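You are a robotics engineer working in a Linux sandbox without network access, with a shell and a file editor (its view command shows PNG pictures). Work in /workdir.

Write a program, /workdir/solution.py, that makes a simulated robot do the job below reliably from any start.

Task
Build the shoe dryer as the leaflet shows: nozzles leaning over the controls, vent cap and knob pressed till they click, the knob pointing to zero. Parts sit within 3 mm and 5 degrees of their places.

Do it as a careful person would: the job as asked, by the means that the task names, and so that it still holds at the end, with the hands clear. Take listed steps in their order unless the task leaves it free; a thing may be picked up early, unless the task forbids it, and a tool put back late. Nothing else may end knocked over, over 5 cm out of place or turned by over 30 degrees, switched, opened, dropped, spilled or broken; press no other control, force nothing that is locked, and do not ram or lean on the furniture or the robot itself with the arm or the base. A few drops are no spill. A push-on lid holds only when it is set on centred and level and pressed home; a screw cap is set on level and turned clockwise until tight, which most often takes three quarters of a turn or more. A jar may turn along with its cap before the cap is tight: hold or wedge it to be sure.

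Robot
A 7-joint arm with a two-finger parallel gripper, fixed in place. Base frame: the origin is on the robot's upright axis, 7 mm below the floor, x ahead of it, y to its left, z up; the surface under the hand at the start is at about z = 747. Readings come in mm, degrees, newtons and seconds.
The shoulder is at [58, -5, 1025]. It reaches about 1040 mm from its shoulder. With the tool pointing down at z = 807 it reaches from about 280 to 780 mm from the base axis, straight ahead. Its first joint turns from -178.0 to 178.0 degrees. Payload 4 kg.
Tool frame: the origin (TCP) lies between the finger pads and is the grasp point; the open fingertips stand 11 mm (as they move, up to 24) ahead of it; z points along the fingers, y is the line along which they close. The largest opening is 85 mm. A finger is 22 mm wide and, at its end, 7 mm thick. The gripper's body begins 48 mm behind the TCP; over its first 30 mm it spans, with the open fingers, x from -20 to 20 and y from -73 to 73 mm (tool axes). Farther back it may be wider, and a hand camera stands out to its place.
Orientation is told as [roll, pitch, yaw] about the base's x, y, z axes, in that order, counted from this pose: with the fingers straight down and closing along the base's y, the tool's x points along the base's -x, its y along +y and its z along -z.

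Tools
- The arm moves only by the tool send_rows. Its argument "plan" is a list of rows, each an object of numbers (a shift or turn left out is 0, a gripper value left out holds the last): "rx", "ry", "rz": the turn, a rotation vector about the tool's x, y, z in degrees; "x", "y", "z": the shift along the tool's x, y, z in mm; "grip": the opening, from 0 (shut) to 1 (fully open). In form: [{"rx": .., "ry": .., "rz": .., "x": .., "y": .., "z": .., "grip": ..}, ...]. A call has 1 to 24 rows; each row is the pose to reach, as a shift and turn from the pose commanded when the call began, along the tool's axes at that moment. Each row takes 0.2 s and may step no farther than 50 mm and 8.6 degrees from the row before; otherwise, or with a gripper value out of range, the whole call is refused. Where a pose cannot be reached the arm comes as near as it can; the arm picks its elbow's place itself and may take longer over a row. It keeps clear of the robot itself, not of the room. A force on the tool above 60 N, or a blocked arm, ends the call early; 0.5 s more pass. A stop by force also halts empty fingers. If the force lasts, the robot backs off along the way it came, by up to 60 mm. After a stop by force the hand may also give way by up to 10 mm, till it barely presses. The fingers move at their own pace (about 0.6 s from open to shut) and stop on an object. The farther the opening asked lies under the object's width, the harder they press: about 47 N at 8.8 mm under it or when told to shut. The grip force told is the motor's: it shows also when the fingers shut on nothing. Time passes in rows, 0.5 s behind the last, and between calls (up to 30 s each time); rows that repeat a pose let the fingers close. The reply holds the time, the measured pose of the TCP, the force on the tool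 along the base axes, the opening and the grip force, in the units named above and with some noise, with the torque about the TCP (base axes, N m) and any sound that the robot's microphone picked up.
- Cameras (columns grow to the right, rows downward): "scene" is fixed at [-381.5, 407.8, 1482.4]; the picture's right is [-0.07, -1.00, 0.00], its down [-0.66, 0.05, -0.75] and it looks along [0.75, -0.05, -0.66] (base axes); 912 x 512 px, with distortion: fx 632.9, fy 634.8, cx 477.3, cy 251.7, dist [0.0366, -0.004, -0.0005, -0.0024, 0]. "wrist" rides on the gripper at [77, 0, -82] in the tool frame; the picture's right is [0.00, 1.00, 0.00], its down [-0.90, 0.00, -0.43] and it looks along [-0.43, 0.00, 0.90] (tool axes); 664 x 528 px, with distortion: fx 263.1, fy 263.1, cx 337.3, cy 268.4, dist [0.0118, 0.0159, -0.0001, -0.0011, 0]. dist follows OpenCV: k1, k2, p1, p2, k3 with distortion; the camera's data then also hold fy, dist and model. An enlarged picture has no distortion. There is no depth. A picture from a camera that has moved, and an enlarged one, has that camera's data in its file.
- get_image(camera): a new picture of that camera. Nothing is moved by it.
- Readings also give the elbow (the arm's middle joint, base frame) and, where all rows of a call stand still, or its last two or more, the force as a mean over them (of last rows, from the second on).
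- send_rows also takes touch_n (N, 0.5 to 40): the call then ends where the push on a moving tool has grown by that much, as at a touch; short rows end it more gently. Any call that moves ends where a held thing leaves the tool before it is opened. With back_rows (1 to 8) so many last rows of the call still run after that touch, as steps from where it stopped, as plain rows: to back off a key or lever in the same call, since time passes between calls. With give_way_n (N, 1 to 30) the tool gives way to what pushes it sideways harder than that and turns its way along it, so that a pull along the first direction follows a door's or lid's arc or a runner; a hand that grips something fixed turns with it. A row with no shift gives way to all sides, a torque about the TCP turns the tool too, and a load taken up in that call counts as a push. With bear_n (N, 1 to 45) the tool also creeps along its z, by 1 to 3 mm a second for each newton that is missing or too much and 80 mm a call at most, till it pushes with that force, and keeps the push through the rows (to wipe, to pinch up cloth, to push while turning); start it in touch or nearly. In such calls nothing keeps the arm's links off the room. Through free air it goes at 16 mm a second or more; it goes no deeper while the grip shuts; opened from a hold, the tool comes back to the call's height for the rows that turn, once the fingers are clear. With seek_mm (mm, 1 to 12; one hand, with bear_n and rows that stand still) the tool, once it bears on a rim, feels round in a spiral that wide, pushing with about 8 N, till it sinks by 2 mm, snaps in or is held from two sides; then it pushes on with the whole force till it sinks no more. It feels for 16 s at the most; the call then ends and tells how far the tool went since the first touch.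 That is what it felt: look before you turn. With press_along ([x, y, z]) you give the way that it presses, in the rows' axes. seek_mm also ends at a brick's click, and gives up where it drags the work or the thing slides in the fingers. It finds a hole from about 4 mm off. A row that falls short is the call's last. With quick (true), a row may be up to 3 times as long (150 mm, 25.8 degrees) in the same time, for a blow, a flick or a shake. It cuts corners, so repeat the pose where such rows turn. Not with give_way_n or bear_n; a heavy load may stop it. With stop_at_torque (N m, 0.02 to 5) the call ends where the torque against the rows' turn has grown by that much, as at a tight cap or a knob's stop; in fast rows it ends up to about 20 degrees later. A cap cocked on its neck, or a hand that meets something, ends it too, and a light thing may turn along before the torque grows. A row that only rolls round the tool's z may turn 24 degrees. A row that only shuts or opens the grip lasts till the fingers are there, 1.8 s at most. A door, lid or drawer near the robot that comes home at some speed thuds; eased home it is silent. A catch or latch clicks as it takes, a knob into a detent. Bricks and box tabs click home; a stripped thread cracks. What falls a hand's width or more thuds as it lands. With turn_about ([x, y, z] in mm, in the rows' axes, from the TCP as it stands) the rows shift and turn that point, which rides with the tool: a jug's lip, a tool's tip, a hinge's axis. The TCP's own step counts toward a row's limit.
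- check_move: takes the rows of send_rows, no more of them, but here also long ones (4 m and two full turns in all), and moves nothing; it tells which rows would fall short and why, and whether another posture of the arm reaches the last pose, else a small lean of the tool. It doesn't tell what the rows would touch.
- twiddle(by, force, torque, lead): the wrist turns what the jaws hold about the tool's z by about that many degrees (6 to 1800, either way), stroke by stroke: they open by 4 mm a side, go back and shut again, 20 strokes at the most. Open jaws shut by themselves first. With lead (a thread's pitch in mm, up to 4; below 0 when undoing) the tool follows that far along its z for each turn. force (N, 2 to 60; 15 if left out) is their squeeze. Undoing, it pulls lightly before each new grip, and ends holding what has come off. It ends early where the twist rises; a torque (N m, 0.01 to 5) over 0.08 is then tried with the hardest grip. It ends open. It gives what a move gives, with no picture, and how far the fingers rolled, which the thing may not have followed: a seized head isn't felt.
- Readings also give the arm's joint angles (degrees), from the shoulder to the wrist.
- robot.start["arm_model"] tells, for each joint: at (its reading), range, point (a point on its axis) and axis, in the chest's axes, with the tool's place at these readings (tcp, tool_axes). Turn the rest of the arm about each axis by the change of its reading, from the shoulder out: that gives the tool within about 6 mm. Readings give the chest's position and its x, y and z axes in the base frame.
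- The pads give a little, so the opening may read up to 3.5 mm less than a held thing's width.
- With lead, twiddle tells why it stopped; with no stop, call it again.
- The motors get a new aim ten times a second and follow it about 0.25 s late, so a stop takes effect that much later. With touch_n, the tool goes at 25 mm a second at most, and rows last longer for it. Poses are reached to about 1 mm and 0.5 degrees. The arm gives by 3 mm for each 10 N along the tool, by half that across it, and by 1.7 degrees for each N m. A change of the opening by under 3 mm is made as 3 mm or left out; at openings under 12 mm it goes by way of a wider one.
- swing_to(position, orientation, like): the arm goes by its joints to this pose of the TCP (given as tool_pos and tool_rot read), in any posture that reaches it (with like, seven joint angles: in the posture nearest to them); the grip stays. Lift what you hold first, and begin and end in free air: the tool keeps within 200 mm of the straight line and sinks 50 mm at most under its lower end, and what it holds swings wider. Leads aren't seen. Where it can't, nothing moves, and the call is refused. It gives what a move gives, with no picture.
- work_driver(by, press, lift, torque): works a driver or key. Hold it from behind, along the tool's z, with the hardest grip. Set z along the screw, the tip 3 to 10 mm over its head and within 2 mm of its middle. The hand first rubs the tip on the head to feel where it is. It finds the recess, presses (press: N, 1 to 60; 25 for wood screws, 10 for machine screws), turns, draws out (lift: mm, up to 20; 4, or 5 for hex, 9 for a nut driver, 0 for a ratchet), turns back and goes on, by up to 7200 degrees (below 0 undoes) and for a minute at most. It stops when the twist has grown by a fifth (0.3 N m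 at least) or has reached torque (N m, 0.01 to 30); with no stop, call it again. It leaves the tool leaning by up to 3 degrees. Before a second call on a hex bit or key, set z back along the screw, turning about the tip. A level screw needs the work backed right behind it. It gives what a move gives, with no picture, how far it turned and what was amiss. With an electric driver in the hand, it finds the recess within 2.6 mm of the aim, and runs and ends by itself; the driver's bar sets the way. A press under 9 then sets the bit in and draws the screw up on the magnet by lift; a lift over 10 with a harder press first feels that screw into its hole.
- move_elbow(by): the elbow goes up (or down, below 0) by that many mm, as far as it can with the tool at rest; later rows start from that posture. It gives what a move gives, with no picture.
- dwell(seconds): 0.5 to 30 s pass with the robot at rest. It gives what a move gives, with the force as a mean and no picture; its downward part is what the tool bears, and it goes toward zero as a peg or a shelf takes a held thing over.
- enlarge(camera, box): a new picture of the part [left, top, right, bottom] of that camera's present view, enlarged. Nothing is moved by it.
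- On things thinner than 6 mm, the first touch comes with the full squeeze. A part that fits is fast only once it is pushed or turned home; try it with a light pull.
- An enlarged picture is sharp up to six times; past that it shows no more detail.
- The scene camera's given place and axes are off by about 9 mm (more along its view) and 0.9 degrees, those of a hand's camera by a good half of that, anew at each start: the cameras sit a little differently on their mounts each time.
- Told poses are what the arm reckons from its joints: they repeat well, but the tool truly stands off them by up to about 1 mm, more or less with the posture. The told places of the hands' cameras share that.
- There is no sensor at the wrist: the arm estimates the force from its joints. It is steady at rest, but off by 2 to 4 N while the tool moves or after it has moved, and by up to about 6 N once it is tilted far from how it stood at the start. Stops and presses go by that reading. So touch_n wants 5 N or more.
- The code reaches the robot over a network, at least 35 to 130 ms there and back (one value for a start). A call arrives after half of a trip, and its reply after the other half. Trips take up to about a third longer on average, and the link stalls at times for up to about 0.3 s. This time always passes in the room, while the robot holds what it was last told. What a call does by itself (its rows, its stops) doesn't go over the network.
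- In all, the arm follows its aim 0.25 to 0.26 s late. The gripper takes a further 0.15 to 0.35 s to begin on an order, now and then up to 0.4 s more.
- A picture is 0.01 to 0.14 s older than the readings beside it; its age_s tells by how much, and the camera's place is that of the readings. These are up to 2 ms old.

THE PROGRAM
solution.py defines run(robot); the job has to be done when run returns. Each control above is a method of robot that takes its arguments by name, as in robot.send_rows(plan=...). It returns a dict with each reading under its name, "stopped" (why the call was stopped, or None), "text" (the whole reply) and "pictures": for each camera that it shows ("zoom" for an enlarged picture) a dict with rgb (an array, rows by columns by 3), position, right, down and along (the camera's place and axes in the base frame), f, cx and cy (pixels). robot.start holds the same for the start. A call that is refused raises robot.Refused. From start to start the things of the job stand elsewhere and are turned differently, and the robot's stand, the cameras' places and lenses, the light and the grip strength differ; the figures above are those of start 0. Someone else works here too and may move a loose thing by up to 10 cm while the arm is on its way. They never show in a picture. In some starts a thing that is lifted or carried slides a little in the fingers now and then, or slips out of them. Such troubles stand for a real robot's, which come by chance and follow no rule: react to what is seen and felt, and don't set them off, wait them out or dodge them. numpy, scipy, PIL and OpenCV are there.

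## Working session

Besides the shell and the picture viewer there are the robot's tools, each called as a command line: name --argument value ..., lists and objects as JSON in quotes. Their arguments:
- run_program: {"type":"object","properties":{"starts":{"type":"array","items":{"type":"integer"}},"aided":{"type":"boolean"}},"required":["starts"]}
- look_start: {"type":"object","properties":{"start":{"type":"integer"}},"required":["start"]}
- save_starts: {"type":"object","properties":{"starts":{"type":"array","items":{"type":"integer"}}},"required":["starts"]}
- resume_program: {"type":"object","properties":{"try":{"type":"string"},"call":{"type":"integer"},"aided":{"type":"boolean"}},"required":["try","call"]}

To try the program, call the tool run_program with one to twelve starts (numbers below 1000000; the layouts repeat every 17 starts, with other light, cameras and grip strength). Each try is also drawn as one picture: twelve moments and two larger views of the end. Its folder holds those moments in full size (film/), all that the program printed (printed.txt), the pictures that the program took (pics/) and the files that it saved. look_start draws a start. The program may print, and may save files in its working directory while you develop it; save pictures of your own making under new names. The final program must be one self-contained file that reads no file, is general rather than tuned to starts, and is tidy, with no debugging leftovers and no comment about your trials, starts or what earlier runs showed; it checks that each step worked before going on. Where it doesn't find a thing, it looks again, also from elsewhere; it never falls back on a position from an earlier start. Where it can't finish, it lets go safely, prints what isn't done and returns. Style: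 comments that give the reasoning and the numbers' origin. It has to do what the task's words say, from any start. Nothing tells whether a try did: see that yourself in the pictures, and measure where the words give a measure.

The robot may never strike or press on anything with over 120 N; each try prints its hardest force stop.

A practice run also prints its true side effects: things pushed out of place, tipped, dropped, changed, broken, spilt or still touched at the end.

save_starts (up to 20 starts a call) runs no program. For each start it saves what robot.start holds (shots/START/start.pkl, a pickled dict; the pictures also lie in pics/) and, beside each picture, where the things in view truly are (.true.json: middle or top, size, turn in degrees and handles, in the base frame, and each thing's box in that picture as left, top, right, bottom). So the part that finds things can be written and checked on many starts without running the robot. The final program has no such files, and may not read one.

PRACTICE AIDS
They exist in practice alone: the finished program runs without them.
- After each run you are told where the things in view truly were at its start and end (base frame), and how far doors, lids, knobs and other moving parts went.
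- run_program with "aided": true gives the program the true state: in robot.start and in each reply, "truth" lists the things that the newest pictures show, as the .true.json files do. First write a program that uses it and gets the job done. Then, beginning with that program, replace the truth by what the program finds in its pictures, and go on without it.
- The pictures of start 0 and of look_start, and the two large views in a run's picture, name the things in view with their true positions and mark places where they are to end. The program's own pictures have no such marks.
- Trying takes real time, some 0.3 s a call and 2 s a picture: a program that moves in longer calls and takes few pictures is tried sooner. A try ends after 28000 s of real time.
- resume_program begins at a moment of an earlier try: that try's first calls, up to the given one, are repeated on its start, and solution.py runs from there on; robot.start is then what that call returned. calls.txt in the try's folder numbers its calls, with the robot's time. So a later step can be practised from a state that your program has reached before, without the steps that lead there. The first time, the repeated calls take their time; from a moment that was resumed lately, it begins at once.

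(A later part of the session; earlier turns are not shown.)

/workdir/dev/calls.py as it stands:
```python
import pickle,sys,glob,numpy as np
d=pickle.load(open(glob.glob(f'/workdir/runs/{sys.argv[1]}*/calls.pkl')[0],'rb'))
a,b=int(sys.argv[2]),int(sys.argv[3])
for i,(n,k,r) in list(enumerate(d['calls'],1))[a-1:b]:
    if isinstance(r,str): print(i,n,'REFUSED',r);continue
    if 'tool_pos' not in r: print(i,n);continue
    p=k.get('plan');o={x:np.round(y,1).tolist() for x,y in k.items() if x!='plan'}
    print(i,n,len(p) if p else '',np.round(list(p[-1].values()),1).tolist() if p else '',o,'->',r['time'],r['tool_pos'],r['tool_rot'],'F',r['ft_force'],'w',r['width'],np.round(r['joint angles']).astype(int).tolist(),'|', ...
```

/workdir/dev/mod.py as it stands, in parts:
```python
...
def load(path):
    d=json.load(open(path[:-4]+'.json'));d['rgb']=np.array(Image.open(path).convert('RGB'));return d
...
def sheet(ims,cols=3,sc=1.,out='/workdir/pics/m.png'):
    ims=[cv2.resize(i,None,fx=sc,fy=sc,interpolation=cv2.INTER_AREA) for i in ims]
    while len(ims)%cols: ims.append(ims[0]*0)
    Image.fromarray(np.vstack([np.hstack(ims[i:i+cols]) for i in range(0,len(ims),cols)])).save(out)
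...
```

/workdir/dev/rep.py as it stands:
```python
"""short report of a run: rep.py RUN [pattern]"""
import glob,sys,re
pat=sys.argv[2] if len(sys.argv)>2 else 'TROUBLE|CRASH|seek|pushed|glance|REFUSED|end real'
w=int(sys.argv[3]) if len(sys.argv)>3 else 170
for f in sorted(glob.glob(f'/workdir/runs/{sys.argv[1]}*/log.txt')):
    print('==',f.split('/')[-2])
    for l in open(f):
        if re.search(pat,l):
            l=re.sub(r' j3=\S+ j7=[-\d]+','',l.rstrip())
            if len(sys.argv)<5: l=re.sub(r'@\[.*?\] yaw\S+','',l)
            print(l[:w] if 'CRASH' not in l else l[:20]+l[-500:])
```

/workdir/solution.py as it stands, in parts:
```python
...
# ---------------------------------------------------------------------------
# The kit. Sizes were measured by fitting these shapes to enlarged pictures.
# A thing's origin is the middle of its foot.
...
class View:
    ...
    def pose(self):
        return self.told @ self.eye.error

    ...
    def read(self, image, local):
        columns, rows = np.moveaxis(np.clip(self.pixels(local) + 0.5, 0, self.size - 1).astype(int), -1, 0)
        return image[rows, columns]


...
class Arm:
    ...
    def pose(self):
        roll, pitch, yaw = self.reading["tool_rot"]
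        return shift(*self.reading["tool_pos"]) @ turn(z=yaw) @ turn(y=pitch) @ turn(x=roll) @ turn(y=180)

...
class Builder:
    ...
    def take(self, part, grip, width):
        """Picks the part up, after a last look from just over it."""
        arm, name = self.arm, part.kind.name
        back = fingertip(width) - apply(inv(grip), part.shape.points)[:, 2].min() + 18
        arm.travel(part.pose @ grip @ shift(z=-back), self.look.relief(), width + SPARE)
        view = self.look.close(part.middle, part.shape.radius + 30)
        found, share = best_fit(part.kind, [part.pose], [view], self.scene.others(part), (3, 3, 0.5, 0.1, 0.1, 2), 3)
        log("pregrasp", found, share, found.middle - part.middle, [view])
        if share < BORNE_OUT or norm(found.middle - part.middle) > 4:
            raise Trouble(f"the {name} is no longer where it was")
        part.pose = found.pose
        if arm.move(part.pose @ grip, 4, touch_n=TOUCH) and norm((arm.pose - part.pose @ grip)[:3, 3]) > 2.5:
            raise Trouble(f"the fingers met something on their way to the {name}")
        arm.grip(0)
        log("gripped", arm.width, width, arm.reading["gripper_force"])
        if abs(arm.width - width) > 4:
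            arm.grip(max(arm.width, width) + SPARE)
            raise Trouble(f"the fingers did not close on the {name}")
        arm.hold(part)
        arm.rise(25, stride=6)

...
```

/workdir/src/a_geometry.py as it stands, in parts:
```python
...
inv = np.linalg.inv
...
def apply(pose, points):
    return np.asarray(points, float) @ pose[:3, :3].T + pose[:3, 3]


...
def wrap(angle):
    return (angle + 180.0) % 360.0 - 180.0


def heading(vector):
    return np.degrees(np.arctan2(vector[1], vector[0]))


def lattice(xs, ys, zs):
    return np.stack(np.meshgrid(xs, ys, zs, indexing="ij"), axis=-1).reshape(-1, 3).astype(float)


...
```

```bash
cd /workdir && python dev/rep.py 010 "TROUBLE the (arm|d|c|n)|seek|pushed|glance|REFUSED|end real|press" 150
```

```text
== 010_start0
[35 83s] pushed -0.49 [0.0, -1.7, 0.4] None
[88 171s] press 25 1.00 -1.60 [-4.4, -7.5, 22.0] snap
[89 172s] TROUBLE the arm did not get there (out of reach)
[119 223s] press 25 1.00 -1.40 [-0.1, -1.7, -0.7] snap stopped in row 15: the force on the tool changed by as much as was ask
[266 511s] TROUBLE the nozzle slipped out of the fingers
[338 655s] end real 644.56 cpu 133.22
== 010_start16
[84 153s] press 25 1.00 -1.30 [-2.0, -1.6, 0.2] snap stopped in row 14: the force on the tool changed by as much as was ask
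[115 208s] press 25 1.00 -0.10 [-1.1, -0.1, 0.6] None stopped in row 14: the force on the tool changed by as much as was ask
[116 212s] press 40 1.00 -1.20 [-8.2, -6.4, 35.4] snap
[117 214s] TROUBLE the arm did not get there (out of reach)
[129 230s] TROUBLE the drip collar is no longer where it was
[280 503s] end real 498.34 cpu 47.83
== 010_start2
[49 95s] TROUBLE the cedar puck is no longer where it was
[100 174s] press 25 1.00 -1.70 [-4.3, -6.8, 22.3] snap
[101 175s] TROUBLE the arm did not get there (out of reach)
[131 226s] press 25 1.00 -0.40 [-2.5, -4.3, 21.4] None
[132 230s] press 40 1.00 -1.60 [-11.6, -10.4, 50.3] snap
[133 231s] TROUBLE the arm did not get there (out of reach)
[134 233s] CRASH Tra "solution.py", line 913, in rise |     self.move(shift(z=height) @ self.aim, stride) |     ~~~~~~~~~^^^^^^^^^^^^^^^^^^^^^^^^^^^^^^^^^^^^ |   File "solution.py", line 910, in move |     return self.follow(line(self.aim, pose, stride), **options) |            ~~~~~~~~~~~^^^^^^^^^^^^^^^^^^^^^^^^^^^^^^^^^^^^^^^^^ |   File "solution.py", line 906, in follow |     raise Trouble(f"the arm did not get there ({stopped or 'out of reach'})") | <run_path>.Trouble: the arm did not get there (out of reach) |
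[134 233s] end real 222.06 cpu 27.68
== 010_start8
[88 160s] press 25 1.00 -1.80 [-3.1, -7.2, 21.6] snap
[89 162s] TROUBLE the arm did not get there (out of reach)
[119 215s] press 25 1.00 -1.50 [-6.0, -5.3, 22.0] snap
[120 216s] TROUBLE the arm did not get there (out of reach)
[240 432s] TROUBLE the arm did not get there (out of reach)
[241 433s] end real 399.19 cpu 35.72
```

View /workdir/runs/010_start0/film.png

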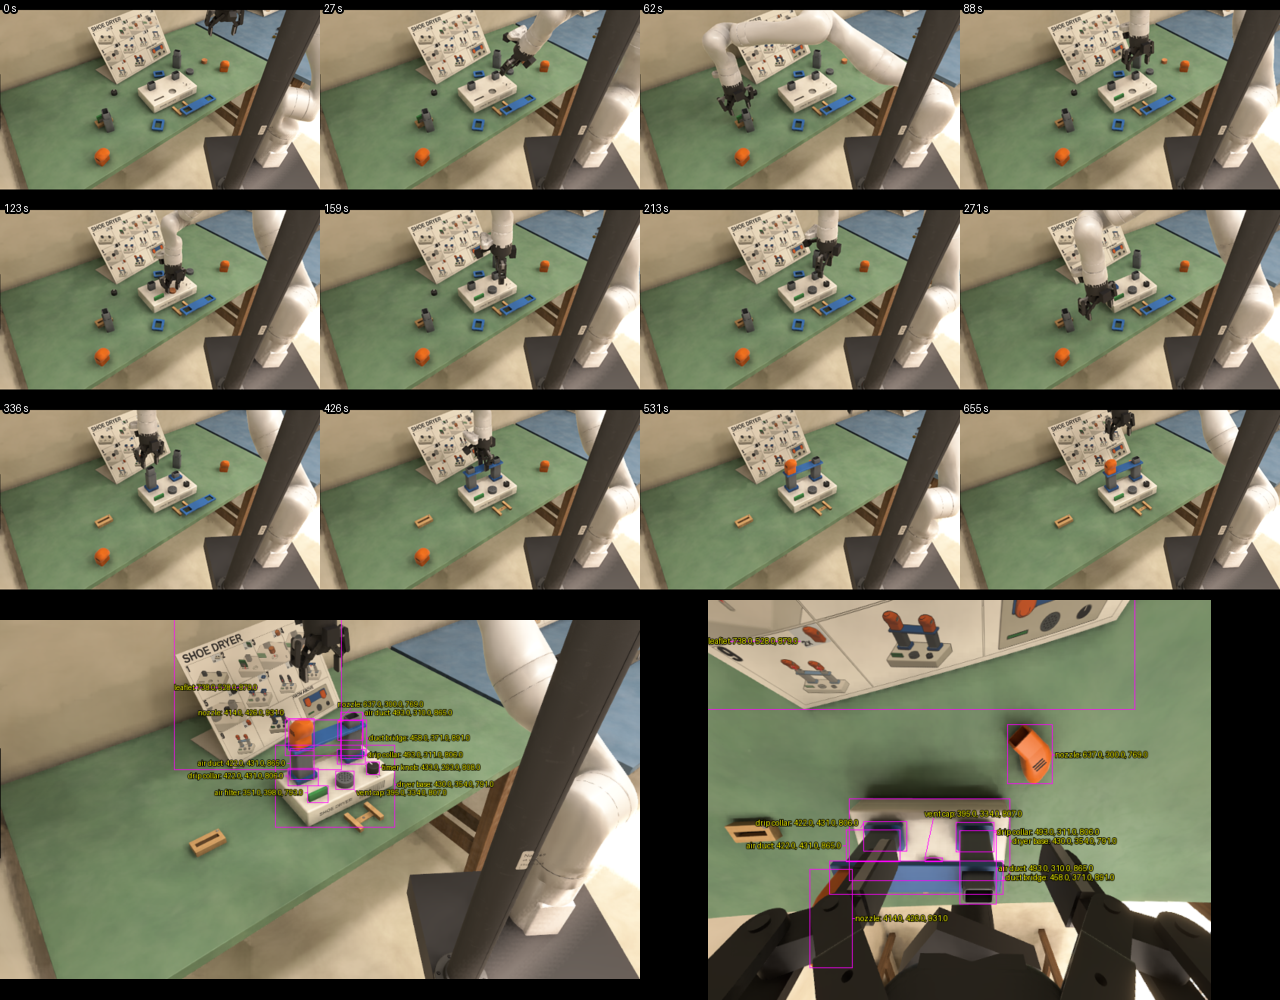

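```bash
cd /workdir && python dev/calls.py 010_start8 232 241 | cut -c1-230; python dev/rep.py 010 "check|calibr" 130 | sed 's/ERR\[[^]]*\] [-0-9.]* t[0-9]*//' | cut -d']' -f2- | cut -c1-100
```

```text
232 send_rows 4 [-0.2, 0.5, 12.1, -0.0, -0.1, -0.1] {'touch_n': 7.0} -> 412.0 [429.9, 488.6, 950.8] [0.0, -0.2, -37.5] F [0.9, -1.0, 1.6] w 43.9 [-117, -48, -149, 54, -23, 83, 104] |   
233 send_rows 23 [0.1, 0.0, 45.1, 0.0, 0.0, 0.0] {'touch_n': 7.0} -> 417.4 [429.7, 488.7, 912.1] [0.0, -0.1, -37.5] F [1.9, -1.8, 0.8] w 43.9 [-116, -50, -148, 58, -24, 78, 106] |   stopped in row 23: the force on the tool changed
234 send_rows 1 [0.7] {} -> 418.6 [429.7, 488.7, 912.1] [0.0, -0.1, -37.5] F [2.0, -1.5, 0.0] w 55.9 [-116, -50, -148, 58, -24, 78, 106] |   
235 send_rows 2 [-0.0, 0.0, -16.0, 0.0, 0.0, 0.0] {} -> 419.6 [429.6, 488.4, 928.0] [0.0, -0.1, -37.5] F [0.0, -2.3, -2.1] w 55.9 [-116, -50, -148, 56, -24, 80, 105] |   
236 send_rows 13 [-99.3, 18.8, -208.0, -9.0, 5.4, 59.9, 1.0] {} -> 422.9 [519.0, 443.0, 1136.1] [4.7, 8.7, -97.3] F [0.6, -1.0, 0.1] w 84.8 [-131, -46, -139, 24, -35, 105, 49] |   
237 enlarge
238 send_rows 14 [-0.3, -230.8, 0.5, -0.1, -0.0, -0.1, 1.0] {} -> 426.5 [291.3, 475.4, 1116.3] [5.1, 8.6, -97.2] F [2.5, -1.9, 1.3] w 84.8 [-92, -28, -134, 65, -20, 85, 35] |   
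239 enlarge
240 send_rows 18 [-104.5, -273.3, 115.9, 10.7, -2.9, -89.9, 1.0] {} -> 431.7 [74.9, 450.9, 1016.0] [2.4, 0.6, -27.7] F [1.9, 0.2, 1.3] w 84.8 [-91, -19, -175, 89, -1, 70, 69] |   
241 send_rows 5 [0.4, 1.7, -40.0, -0.0, 0.0, -0.0] {} -> 433.1 [74.9, 451.0, 1037.2] [2.4, 0.6, -27.8] F [0.6, 0.2, -1.0] w 84.8 [-91, -18, -174, 86, -2, 73, 69] |   
== 010_start0
#3 calibrated dryer base tilt0.0  0.88 [-2.81, 2.24, -0.96] [0.1, -0.36, -0.23]
 check air filter tilt0.0  [0.13, 0.16, -0.14] [-0.01, -0.02, 0.13]
 check cedar puck tilt0.0  [0.26, 0.51, -0.51] [-0.01, -0.02, 1.38]
 check vent cap tilt0.0  [0.0, 0.38, 1.3] [-0.0, -0.02, 12.48]
 check vent cap tilt0.0  [-0.12, 0.27, -0.07] [0.0, -0.02, 1.87]
 check timer knob tilt0.0  [-0.43, 0.18, 1.56] [0.0, -0.02, 2.29]
 check timer knob tilt0.0  [0.0, 0.15, 0.29] [0.0, -0.02, 2.26]
 check drip collar tilt0.0  [0.39, 0.56, -0.51] [-0.0, -0.02, -0.17]
 check drip collar tilt0.0  [0.58, 0.51, -0.36] [0.0, -0.02, 0.01]
 check air duct tilt0.0  [0.04, 0.01, -0.36] [0.01, -0.02, -0.15]
 check air duct tilt0.0  [0.04, -0.27, -0.51] [0.01, -0.02, 0.35]
 check duct bridge tilt0.0  [0.62, 0.19, -1.07] [0.01, -0.01, -0.17]
 check nozzle tilt0.0  [0.07, 0.31, -1.23] [0.0, -0.01, -0.32]
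== 010_start16
#3 calibrated dryer base tilt0.0  0.92 [-1.69, -1.25, 7.04] [-0.42, 0.3, 0.27]
 check air filter tilt0.0  [-0.77, -0.32, 0.23] [0.04, 0.01, 0.24]
 check cedar puck tilt0.0  [-0.22, -0.14, -0.35] [0.03, 0.01, 0.18]
 check vent cap tilt0.0  [0.36, 0.03, 0.92] [0.03, 0.02, 3.01]
 check vent cap tilt0.0  [-0.04, 0.04, -0.16] [0.04, 0.02, 1.75]
 check timer knob tilt0.0  [0.27, -0.01, 1.57] [0.04, 0.01, -0.11]
 check timer knob tilt0.0  [-0.13, 0.09, 0.53] [0.04, 0.01, -1.22]
 check drip collar tilt0.0  [0.1, 0.55, -0.11] [0.04, 0.01, -0.12]
 check drip collar tilt0.0  [0.55, 0.15, -0.18] [0.04, 0.01, -0.05]
 check air duct tilt0.0  [0.11, 0.11, -0.19] [0.04, 0.01, 0.22]
 check air duct tilt0.0  [0.43, -0.04, -0.05] [0.04, 0.01, 0.7]
 check duct bridge tilt0.0  [-0.48, -0.02, -0.59] [0.04, 0.02, 0.11]
 check nozzle tilt0.0  [0.43, 0.21, -0.92] [0.04, 0.02, -0.12]
 check nozzle tilt0.0  [0.25, -0.12, -0.5] [0.04, 0.03, 0.0]
== 010_start2
#3 calibrated dryer base tilt0.0  0.83 [0.22, 0.23, 5.33] [-0.12, -0.29, 0.48]
 check air filter tilt0.0  [-0.62, -0.34, 0.28] [-0.01, -0.03, 0.21]
 check cedar puck tilt0.0  [1.32, 0.76, 0.25] [0.0, -0.04, 11.49]
 check vent cap tilt0.0  [-0.12, 0.34, 0.82] [-0.0, -0.05, -1.8]
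 check vent cap tilt0.0  [-0.16, -0.03, -0.14] [-0.0, -0.04, -10.58]
 check timer knob tilt0.0  [0.72, 0.49, 0.03] [0.0, -0.04, -1.64]
== 010_start8
#3 calibrated dryer base tilt0.0  0.85 [-3.77, 8.08, 5.04] [0.01, -0.12, 0.16]
 check air filter tilt0.0  [0.13, 0.04, -0.23] [0.03, -0.01, 0.0]
 check cedar puck tilt0.0  [-0.23, 0.09, -0.66] [0.03, -0.0, 14.37]
 check vent cap tilt0.0  [-0.29, 0.14, 1.08] [0.03, -0.01, 0.62]
 check vent cap tilt0.0  [0.07, -0.09, -0.29] [0.03, -0.01, 6.93]
 check timer knob tilt0.0  [0.02, 0.38, 1.35] [0.03, -0.01, 0.97]
 check timer knob tilt0.0  [0.1, -0.08, -0.03] [0.03, -0.01, 1.05]
 check drip collar tilt0.0  [0.24, 0.48, -0.21] [0.03, -0.01, -0.05]
 check drip collar tilt0.0  [0.49, -0.47, -0.4] [0.02, -0.0, -0.05]
 check air duct tilt0.0  [0.5, -0.24, -0.27] [0.03, -0.01, -0.05]
 check air duct tilt0.0  [-0.08, -0.09, -0.61] [0.02, -0.0, 0.65]
 check duct bridge tilt0.0  [-0.12, -0.25, -0.65] [0.03, -0.0, 0.14]
```

```bash
cd /workdir && cat > dev/joints.py <<'E'
import pickle,sys,glob,numpy as np
for f in sorted(glob.glob(f'/workdir/runs/{sys.argv[1]}*/calls.pkl')):
    d=pickle.load(open(f,'rb'));print(f.split('/')[-2],np.round(d['start']['joint angles']).astype(int).tolist(),[(i,n) for i,(n,k,r) in enumerate(d['calls'],1) if n in('move_elbow','swing_to')])
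    a,b=int(sys.argv[2]),int(sys.argv[3])
    print(*[f"{i}:{','.join(str(int(x)) for x in r['joint angles'][:3])}" for i,(n,k,r) in list(enumerate(d['calls'],1))[a-1:b] if not isinstance(r,str) and 'joint angles' in r])
E
python dev/joints.py 010 1 26; python - <<'E'
import pickle
d=pickle.load(open('/workdir/shots/0/start.pkl','rb'))
print([ (j['range']) for j in d['arm_model']['joints']] if isinstance(d['arm_model'],dict) and 'joints' in d['arm_model'] else str(d['arm_model'])[:800])
E
```

```text
010_start0 [-23, 23, -60, 87, 20, 82, 141] []
1:-40,-4,-29 2:-43,-6,-27 4:-33,-7,-42 6:-17,-9,-53 8:62,-6,-14 10:43,1,0 12:35,24,19 14:49,41,12 16:74,14,5 18:20,20,-28 20:57,55,-23 22:64,38,-23 25:70,61,-3
010_start16 [50, 17, -1, 91, 0, 72, 128] [(91, 'move_elbow')]
1:106,-7,17 3:95,-8,29 5:85,-9,40 7:75,-13,49 9:89,-2,36 11:67,28,54 13:72,43,44 15:85,13,5 17:29,18,-28 19:70,55,-23 21:75,38,-26 24:71,52,-27 26:71,54,-26
010_start2 [92, 21, -2, 82, 0, 77, 86] [(4, 'move_elbow'), (9, 'move_elbow'), (20, 'move_elbow')]
1:-12,14,-115 3:-30,19,-114 4:-48,11,-119 6:-64,15,-114 8:-82,21,-114 9:-98,12,-117 11:4,15,-53 13:7,36,-42 15:40,54,-38 17:40,29,-48 19:9,44,-73 20:42,24,-8 22:68,60,0 24:83,52,0
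010_start8 [83, 21, -2, 87, 1, 72, 95] [(6, 'move_elbow'), (9, 'move_elbow'), (43, 'move_elbow'), (132, 'move_elbow'), (155, 'move_elbow'), (192, 'move_elbow'), (195, 'move_elbow'), (223, 'move_elbow')]
1:-16,12,-117 3:-29,17,-115 5:-45,21,-114 6:-60,13,-115 8:-74,17,-114 9:-116,6,-137 11:-107,-10,-152 13:-126,-35,-142 15:-122,-56,-149 17:-92,-23,-159 19:-129,-26,-176 21:-97,-56,-149 23:-77,-50,-146 26:-86,-57,-150
{'at': [-22.62, 22.85, -60.35, 86.85, 19.95, 81.86, 141.33], 'range': [[-175.0, 175.0], [-126.0, 126.0], [-175.0, 175.0], [2.0, 145.0], [-175.0, 175.0], [-117.0, 117.0], [-175.0, 175.0]], 'point': [[60.0, 0.0, -128.4], [57.9, -5.0, 0.0], [130.9, -42.3, 193.9], [202.8, -68.8, 389.9], [360.5, 64.8, 362.6], [442.4, 130.4, 347.6], [442.3, 130.5, 180.2]], 'axis': [[0.0, 0.0, 1.0], [0.3846, 0.9231, 0.0], [-0.3585, 0.1494, -0.9215], [-0.549, 0.7646, 0.3375], [-0.7736, -0.6178, 0.1412], [-0.624, 0.7814, -0.0003], [-0.0004, 0.0, 1.0]], 'slides': [False, False, False, False, False, False, False], 'tcp': [442.4, 130.5, 38.1], 'tool_axes': [[-1.0, 0.0011, -0.0004], [0.0011, 1.0, 0.0], [0.0004, 0.0, -1.0]]}
```

```bash
cd /workdir && python dev/rep.py 010 "(in hand|check) timer|gripped 29|gripped 30" 170 x | cut -c1-150; python dev/rep.py 010 "down" 40 | awk '/==/{print;next}{printf "%s ", $4}'; echo;  python dev/rep.py 010_start0 "recognise nozzle|candidate" 150 x | head -9
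```

```text
== 010_start0
[103 193s] gripped 29.60 30 46.50
[108 201s]#19 in hand timer knob@[433.7, 261.5, 836.0] yaw-59.0 tilt1.5 ERR[-0.3, 0.5, 0.0] -2.0 t0 1.00 [-0.52, 0.99, 2.07] [-0.2, -1.37, -0.6]
[116 213s] check timer knob@[432.5, 262.4, 809.2] yaw-57.1 tilt0.0 ERR[0.5, -0.6, -0.8] -0.1 t0 [-0.43, 0.18, 1.56] [0.0, -0.02, 2.29]
[124 229s] check timer knob@[432.8, 262.5, 808.0] yaw-57.2 tilt0.0 ERR[-0.2, -0.5, 0.0] -0.2 t0 [0.0, 0.15, 0.29] [0.0, -0.02, 2.26]
== 010_start16
[99 177s] gripped 29.60 30 49.80
[104 187s]#19 in hand timer knob@[407.1, 317.7, 842.6] yaw-32.8 tilt0.1 ERR[-0.9, -0.3, -0.4] 0.2 t0 0.99 [-0.51, -0.45, 0.83] [0.01, -0.28, -0.1]
[112 199s] check timer knob@[407.8, 317.5, 812.2] yaw-33.1 tilt0.0 ERR[-0.2, -0.5, 0.2] 0.9 t0 [0.27, -0.01, 1.57] [0.04, 0.01, -0.11]
[122 220s] check timer knob@[407.5, 317.4, 811.5] yaw-34.2 tilt0.0 ERR[0.5, -0.6, 0.5] -0.2 t0 [-0.13, 0.09, 0.53] [0.04, 0.01, -1.22]
== 010_start2
[115 197s] gripped 29.90 30 36.30
[120 205s]#26 in hand timer knob@[441.9, 341.9, 827.9] yaw-48.8 tilt0.8 ERR[0.9, -1.1, -1.1] 2.2 t0 1.00 [0.04, -0.15, -0.95] [-0.06, -1.03, 0.3]
[128 217s] check timer knob@[442.9, 342.5, 795.5] yaw-50.3 tilt0.0 ERR[0.9, 0.5, -2.5] 0.7 t0 [0.72, 0.49, 0.03] [0.0, -0.04, -1.64]
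== 010_start8
[103 184s] gripped 29.50 30 40.60
[108 193s]#19 in hand timer knob@[446.8, 378.9, 841.8] yaw-37.6 tilt0.4 ERR[-0.2, -1.1, -1.2] -0.6 t0 1.00 [-0.4, -0.4, 0.69] [0.05, -0.4, 0.04]
[116 206s] check timer knob@[446.7, 379.7, 812.2] yaw-36.7 tilt0.0 ERR[0.7, -0.3, 0.2] 0.3 t0 [0.02, 0.38, 1.35] [0.03, -0.01, 0.97]
[125 222s] check timer knob@[446.8, 379.4, 810.4] yaw-36.6 tilt0.0 ERR[0.8, -0.6, -0.6] 0.4 t0 [0.1, -0.08, -0.03] [0.03, -0.01, 1.05]
== 010_start0
3.61 0.37 1.24 1.56 0.11 -0.37 -0.26 -0.07 -0.66 -0.46 == 010_start16
-0.32 0.21 1.45 1.03 -0.12 0.15 -0.02 -0.18 -0.18 0.11 0.02 == 010_start2
0.77 0.03 0.85 1.18 == 010_start8
-0.45 0.33 2.47 0.58 -0.76 -0.34 -0.52 -1.24 -0.04 
== 010_start0
[237 444s]#43 recognise nozzle@[75.2, 610.6, 782.0] yaw-34.4 tilt0.4 ERR[0.2, 0.6, -1.0] 0.6 t0 0.88 0.77 False
[255 476s]#46 recognise nozzle@[413.5, 426.0, 930.6] yaw-59.8 tilt0.4 ERR[-0.5, 0.0, -0.4] -0.8 t0 0.87 0.47 False
[259 484s]#47 recognise nozzle@[602.7, 28.4, 781.8] yaw-99.3 tilt0.4 ERR[-0.3, -0.6, -1.2] -1.3 t0 0.77 0.76 False
[259 484s]#48 recognise nozzle@[602.7, 28.4, 781.8] yaw-99.2 tilt0.4 ERR[-0.3, -0.6, -1.2] -1.2 t0 0.77 0.76 True
[271 518s]#50 recognise nozzle@[546.3, 212.6, 925.8] yaw-64.4 tilt7.8 ERR[-90.7, -87.4, 156.8] -119.4 t96 0.09 -0.03 False
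[271 518s]#51 recognise nozzle@[630.1, 291.1, 784.8] yaw61.0 tilt139.5 ERR[-6.9, -8.9, 15.8] 6.0 t96 0.51 0.38 True
[272 518s]#52 candidate nozzle@[636.0, 296.0, 769.9] yaw-100.0 tilt88.0 ERR[-1.0, -4.0, 0.9] -155.0 t96 0.60
[276 539s]#53 recognise nozzle@[637.2, 299.9, 768.3] yaw43.0 tilt95.6 ERR[0.2, -0.1, -0.7] -12.0 t96 0.90 0.81 False
```

```bash
cd /workdir && ls runs/010_start0 | grep -v jpg; cat > dev/replay.py <<'E'
"""Replays a recorded run through its own program; returns the log entries with their objects."""
import pickle,glob,cv2,copy,numpy as np,os
class Done(BaseException): pass
class Fake:
    class Refused(Exception): pass
    def __init__(s,d,upto): s.start=d['start'];s.calls=d['calls'];s.i=0;s.upto=min(upto,len(s.calls))
    def __getattr__(s,name):
        def call(**k):
            if s.i>=s.upto: raise Done()
            n,_,r=s.calls[s.i];s.i+=1
            if n!=name: print('diverged at',s.i,n,name);raise Done()
            if isinstance(r,str): raise s.Refused(r)
            return {**r,'pictures':{c:{**p,'rgb':cv2.imdecode(p['rgb'],1)} for c,p in r['pictures'].items()}}
        return call
def replay(run,on_log,upto=10**6,src=None,patch=None):
    f=glob.glob(f'/workdir/runs/{run}')[0]
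    g={};exec(compile(open(src or f+'/solution.py').read(),'solution.py','exec'),g)
    os.makedirs('/tmp/rp',exist_ok=True);g['_S']['dir']='/tmp/rp'
    g['log']=lambda *w:on_log(g,*w)
    if patch: patch(g)
    try: g['run'](Fake(pickle.load(open(f+'/calls.pkl','rb')),upto))
    except Done: pass
    return g
E
cat > dev/t6.py <<'E'
from replay import *
import sys
out=[]
def on(g,*w):
    if w[0] in('in hand','recognise','pregrasp') and w[1].kind.name=='timer knob':
        t=[t for t in g['_S']['truth'] if t['name']=='timer knob'][0]
        for v in w[-1]: out.append(dict(what=w[0],pose=w[1].pose.copy(),yaw=t['yaw'],rgb=v.rgb,cam=v.pose,f=v.focus,c=v.centre))
for s in (0,16,2,8): replay(f'010_start{s}',on,135,src='/workdir/solution.py')
pickle.dump(out,open('/tmp/knobs.pkl','wb'));print(len(out))
E
cd dev; time python t6.py
```

```text
calls.pkl
calls.txt
film
film.png
log.txt
pics
printed.txt
solution.py
Trying again: the arm did not get there (out of reach).
Trying again: the arm did not get there (out of reach).
Trying again: the drip collar is no longer where it was.
Trying again: the cedar puck is no longer where it was.
Trying again: the arm did not get there (out of reach).
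Trying again: the arm did not get there (out of reach).
e
    return self.follow(line(self.aim, pose, stride), **options)
           ~~~~~~~~~~~^^^^^^^^^^^^^^^^^^^^^^^^^^^^^^^^^^^^^^^^^
  File "solution.py", line 906, in follow
    raise Trouble(f"the arm did not get there ({stopped or 'out of reach'})")
Trouble: the arm did not get there (out of reach)

Trying again: the arm did not get there (out of reach).
Trying again: the arm did not get there (out of reach).
32
real	1m43.532s
user	2m13.199s
sys	0m2.209s
```

```bash
cd /workdir/dev && cat > t7.py <<'E'
from mod import *
K=pickle.load(open('/tmp/knobs.pkl','rb'));ims=[]
for k in K:
    def grab(pts):
        l=apply(inv(k['cam'])@k['pose'],pts);px=(l[...,:2]/l[...,2:]*k['f']+k['c']).astype(np.float32)
        return cv2.remap(k['rgb'],px,None,cv2.INTER_LINEAR)
    sp=np.arange(-18,18,.2);ims.append(grab(lattice(sp,sp,[18.7]).reshape(len(sp),len(sp),3)))
    xs,ys=np.arange(-4,4.01,.1),np.arange(4,12.6,.5)
    im=grab(lattice(xs,ys,[18.7]).reshape(len(xs),len(ys),3)).astype(float).sum(2)
    w=np.clip((im-im.min(0))/np.ptp(im,axis=0),.4,.8)-.4
    mid=xs@w/w.sum(0);a,b=np.polyfit(ys,mid,1)
    y0=heading(k['pose'][:,0])
    print(k['what'][:3],f"fit {wrap(y0-k['yaw']):.1f} line {wrap(y0-np.degrees(a)-k['yaw']):.1f} radial {wrap(y0-np.degrees(mid@ys/(ys@ys))-k['yaw']):.1f}",end=' | ' if len(ims)%4 else '\n')
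sheet(ims,8)
E
python t7.py
```

```text
rec fit 105.4 line 103.5 radial 117.6 | rec fit 105.4 line 107.0 radial 114.2 | pre fit -0.7 line -0.6 radial -0.9 | in  fit -2.0 line 0.5 radial -1.5
rec fit -0.5 line -0.4 radial 0.1 | rec fit -0.5 line 0.3 radial -1.5 | rec fit -0.4 line -0.0 radial 0.3 | rec fit -0.4 line 0.1 radial -1.3
rec fit -77.7 line -81.4 radial -74.9 | rec fit -77.7 line -82.3 radial -64.6 | pre fit 0.6 line 0.2 radial 0.8 | in  fit 0.2 line -0.6 radial 0.6
rec fit 1.6 line 0.3 radial 2.8 | rec fit 1.6 line 0.5 radial 0.4 | rec fit 0.9 line 0.2 radial -0.2 | rec fit 0.9 line -0.0 radial 3.1
rec fit -87.1 line -91.1 radial -74.9 | rec fit -87.1 line -91.5 radial -74.5 | rec fit -87.1 line -91.1 radial -74.9 | rec fit -87.1 line -91.5 radial -74.5
pre fit 2.7 line -0.2 radial 3.1 | in  fit 2.2 line -0.4 radial 1.7 | rec fit 0.4 line -0.6 radial 0.9 | rec fit 0.4 line -0.5 radial -0.7
rec fit 14.6 line 0.1 radial 0.9 | rec fit 14.6 line 2.3 radial -1.2 | pre fit -0.6 line -0.3 radial -0.7 | in  fit -0.6 line 0.1 radial -0.6
rec fit 0.4 line 0.7 radial -0.4 | rec fit 0.4 line 0.3 radial 0.9 | rec fit 0.6 line 0.5 radial 0.4 | rec fit 0.6 line 0.5 radial 0.6
```

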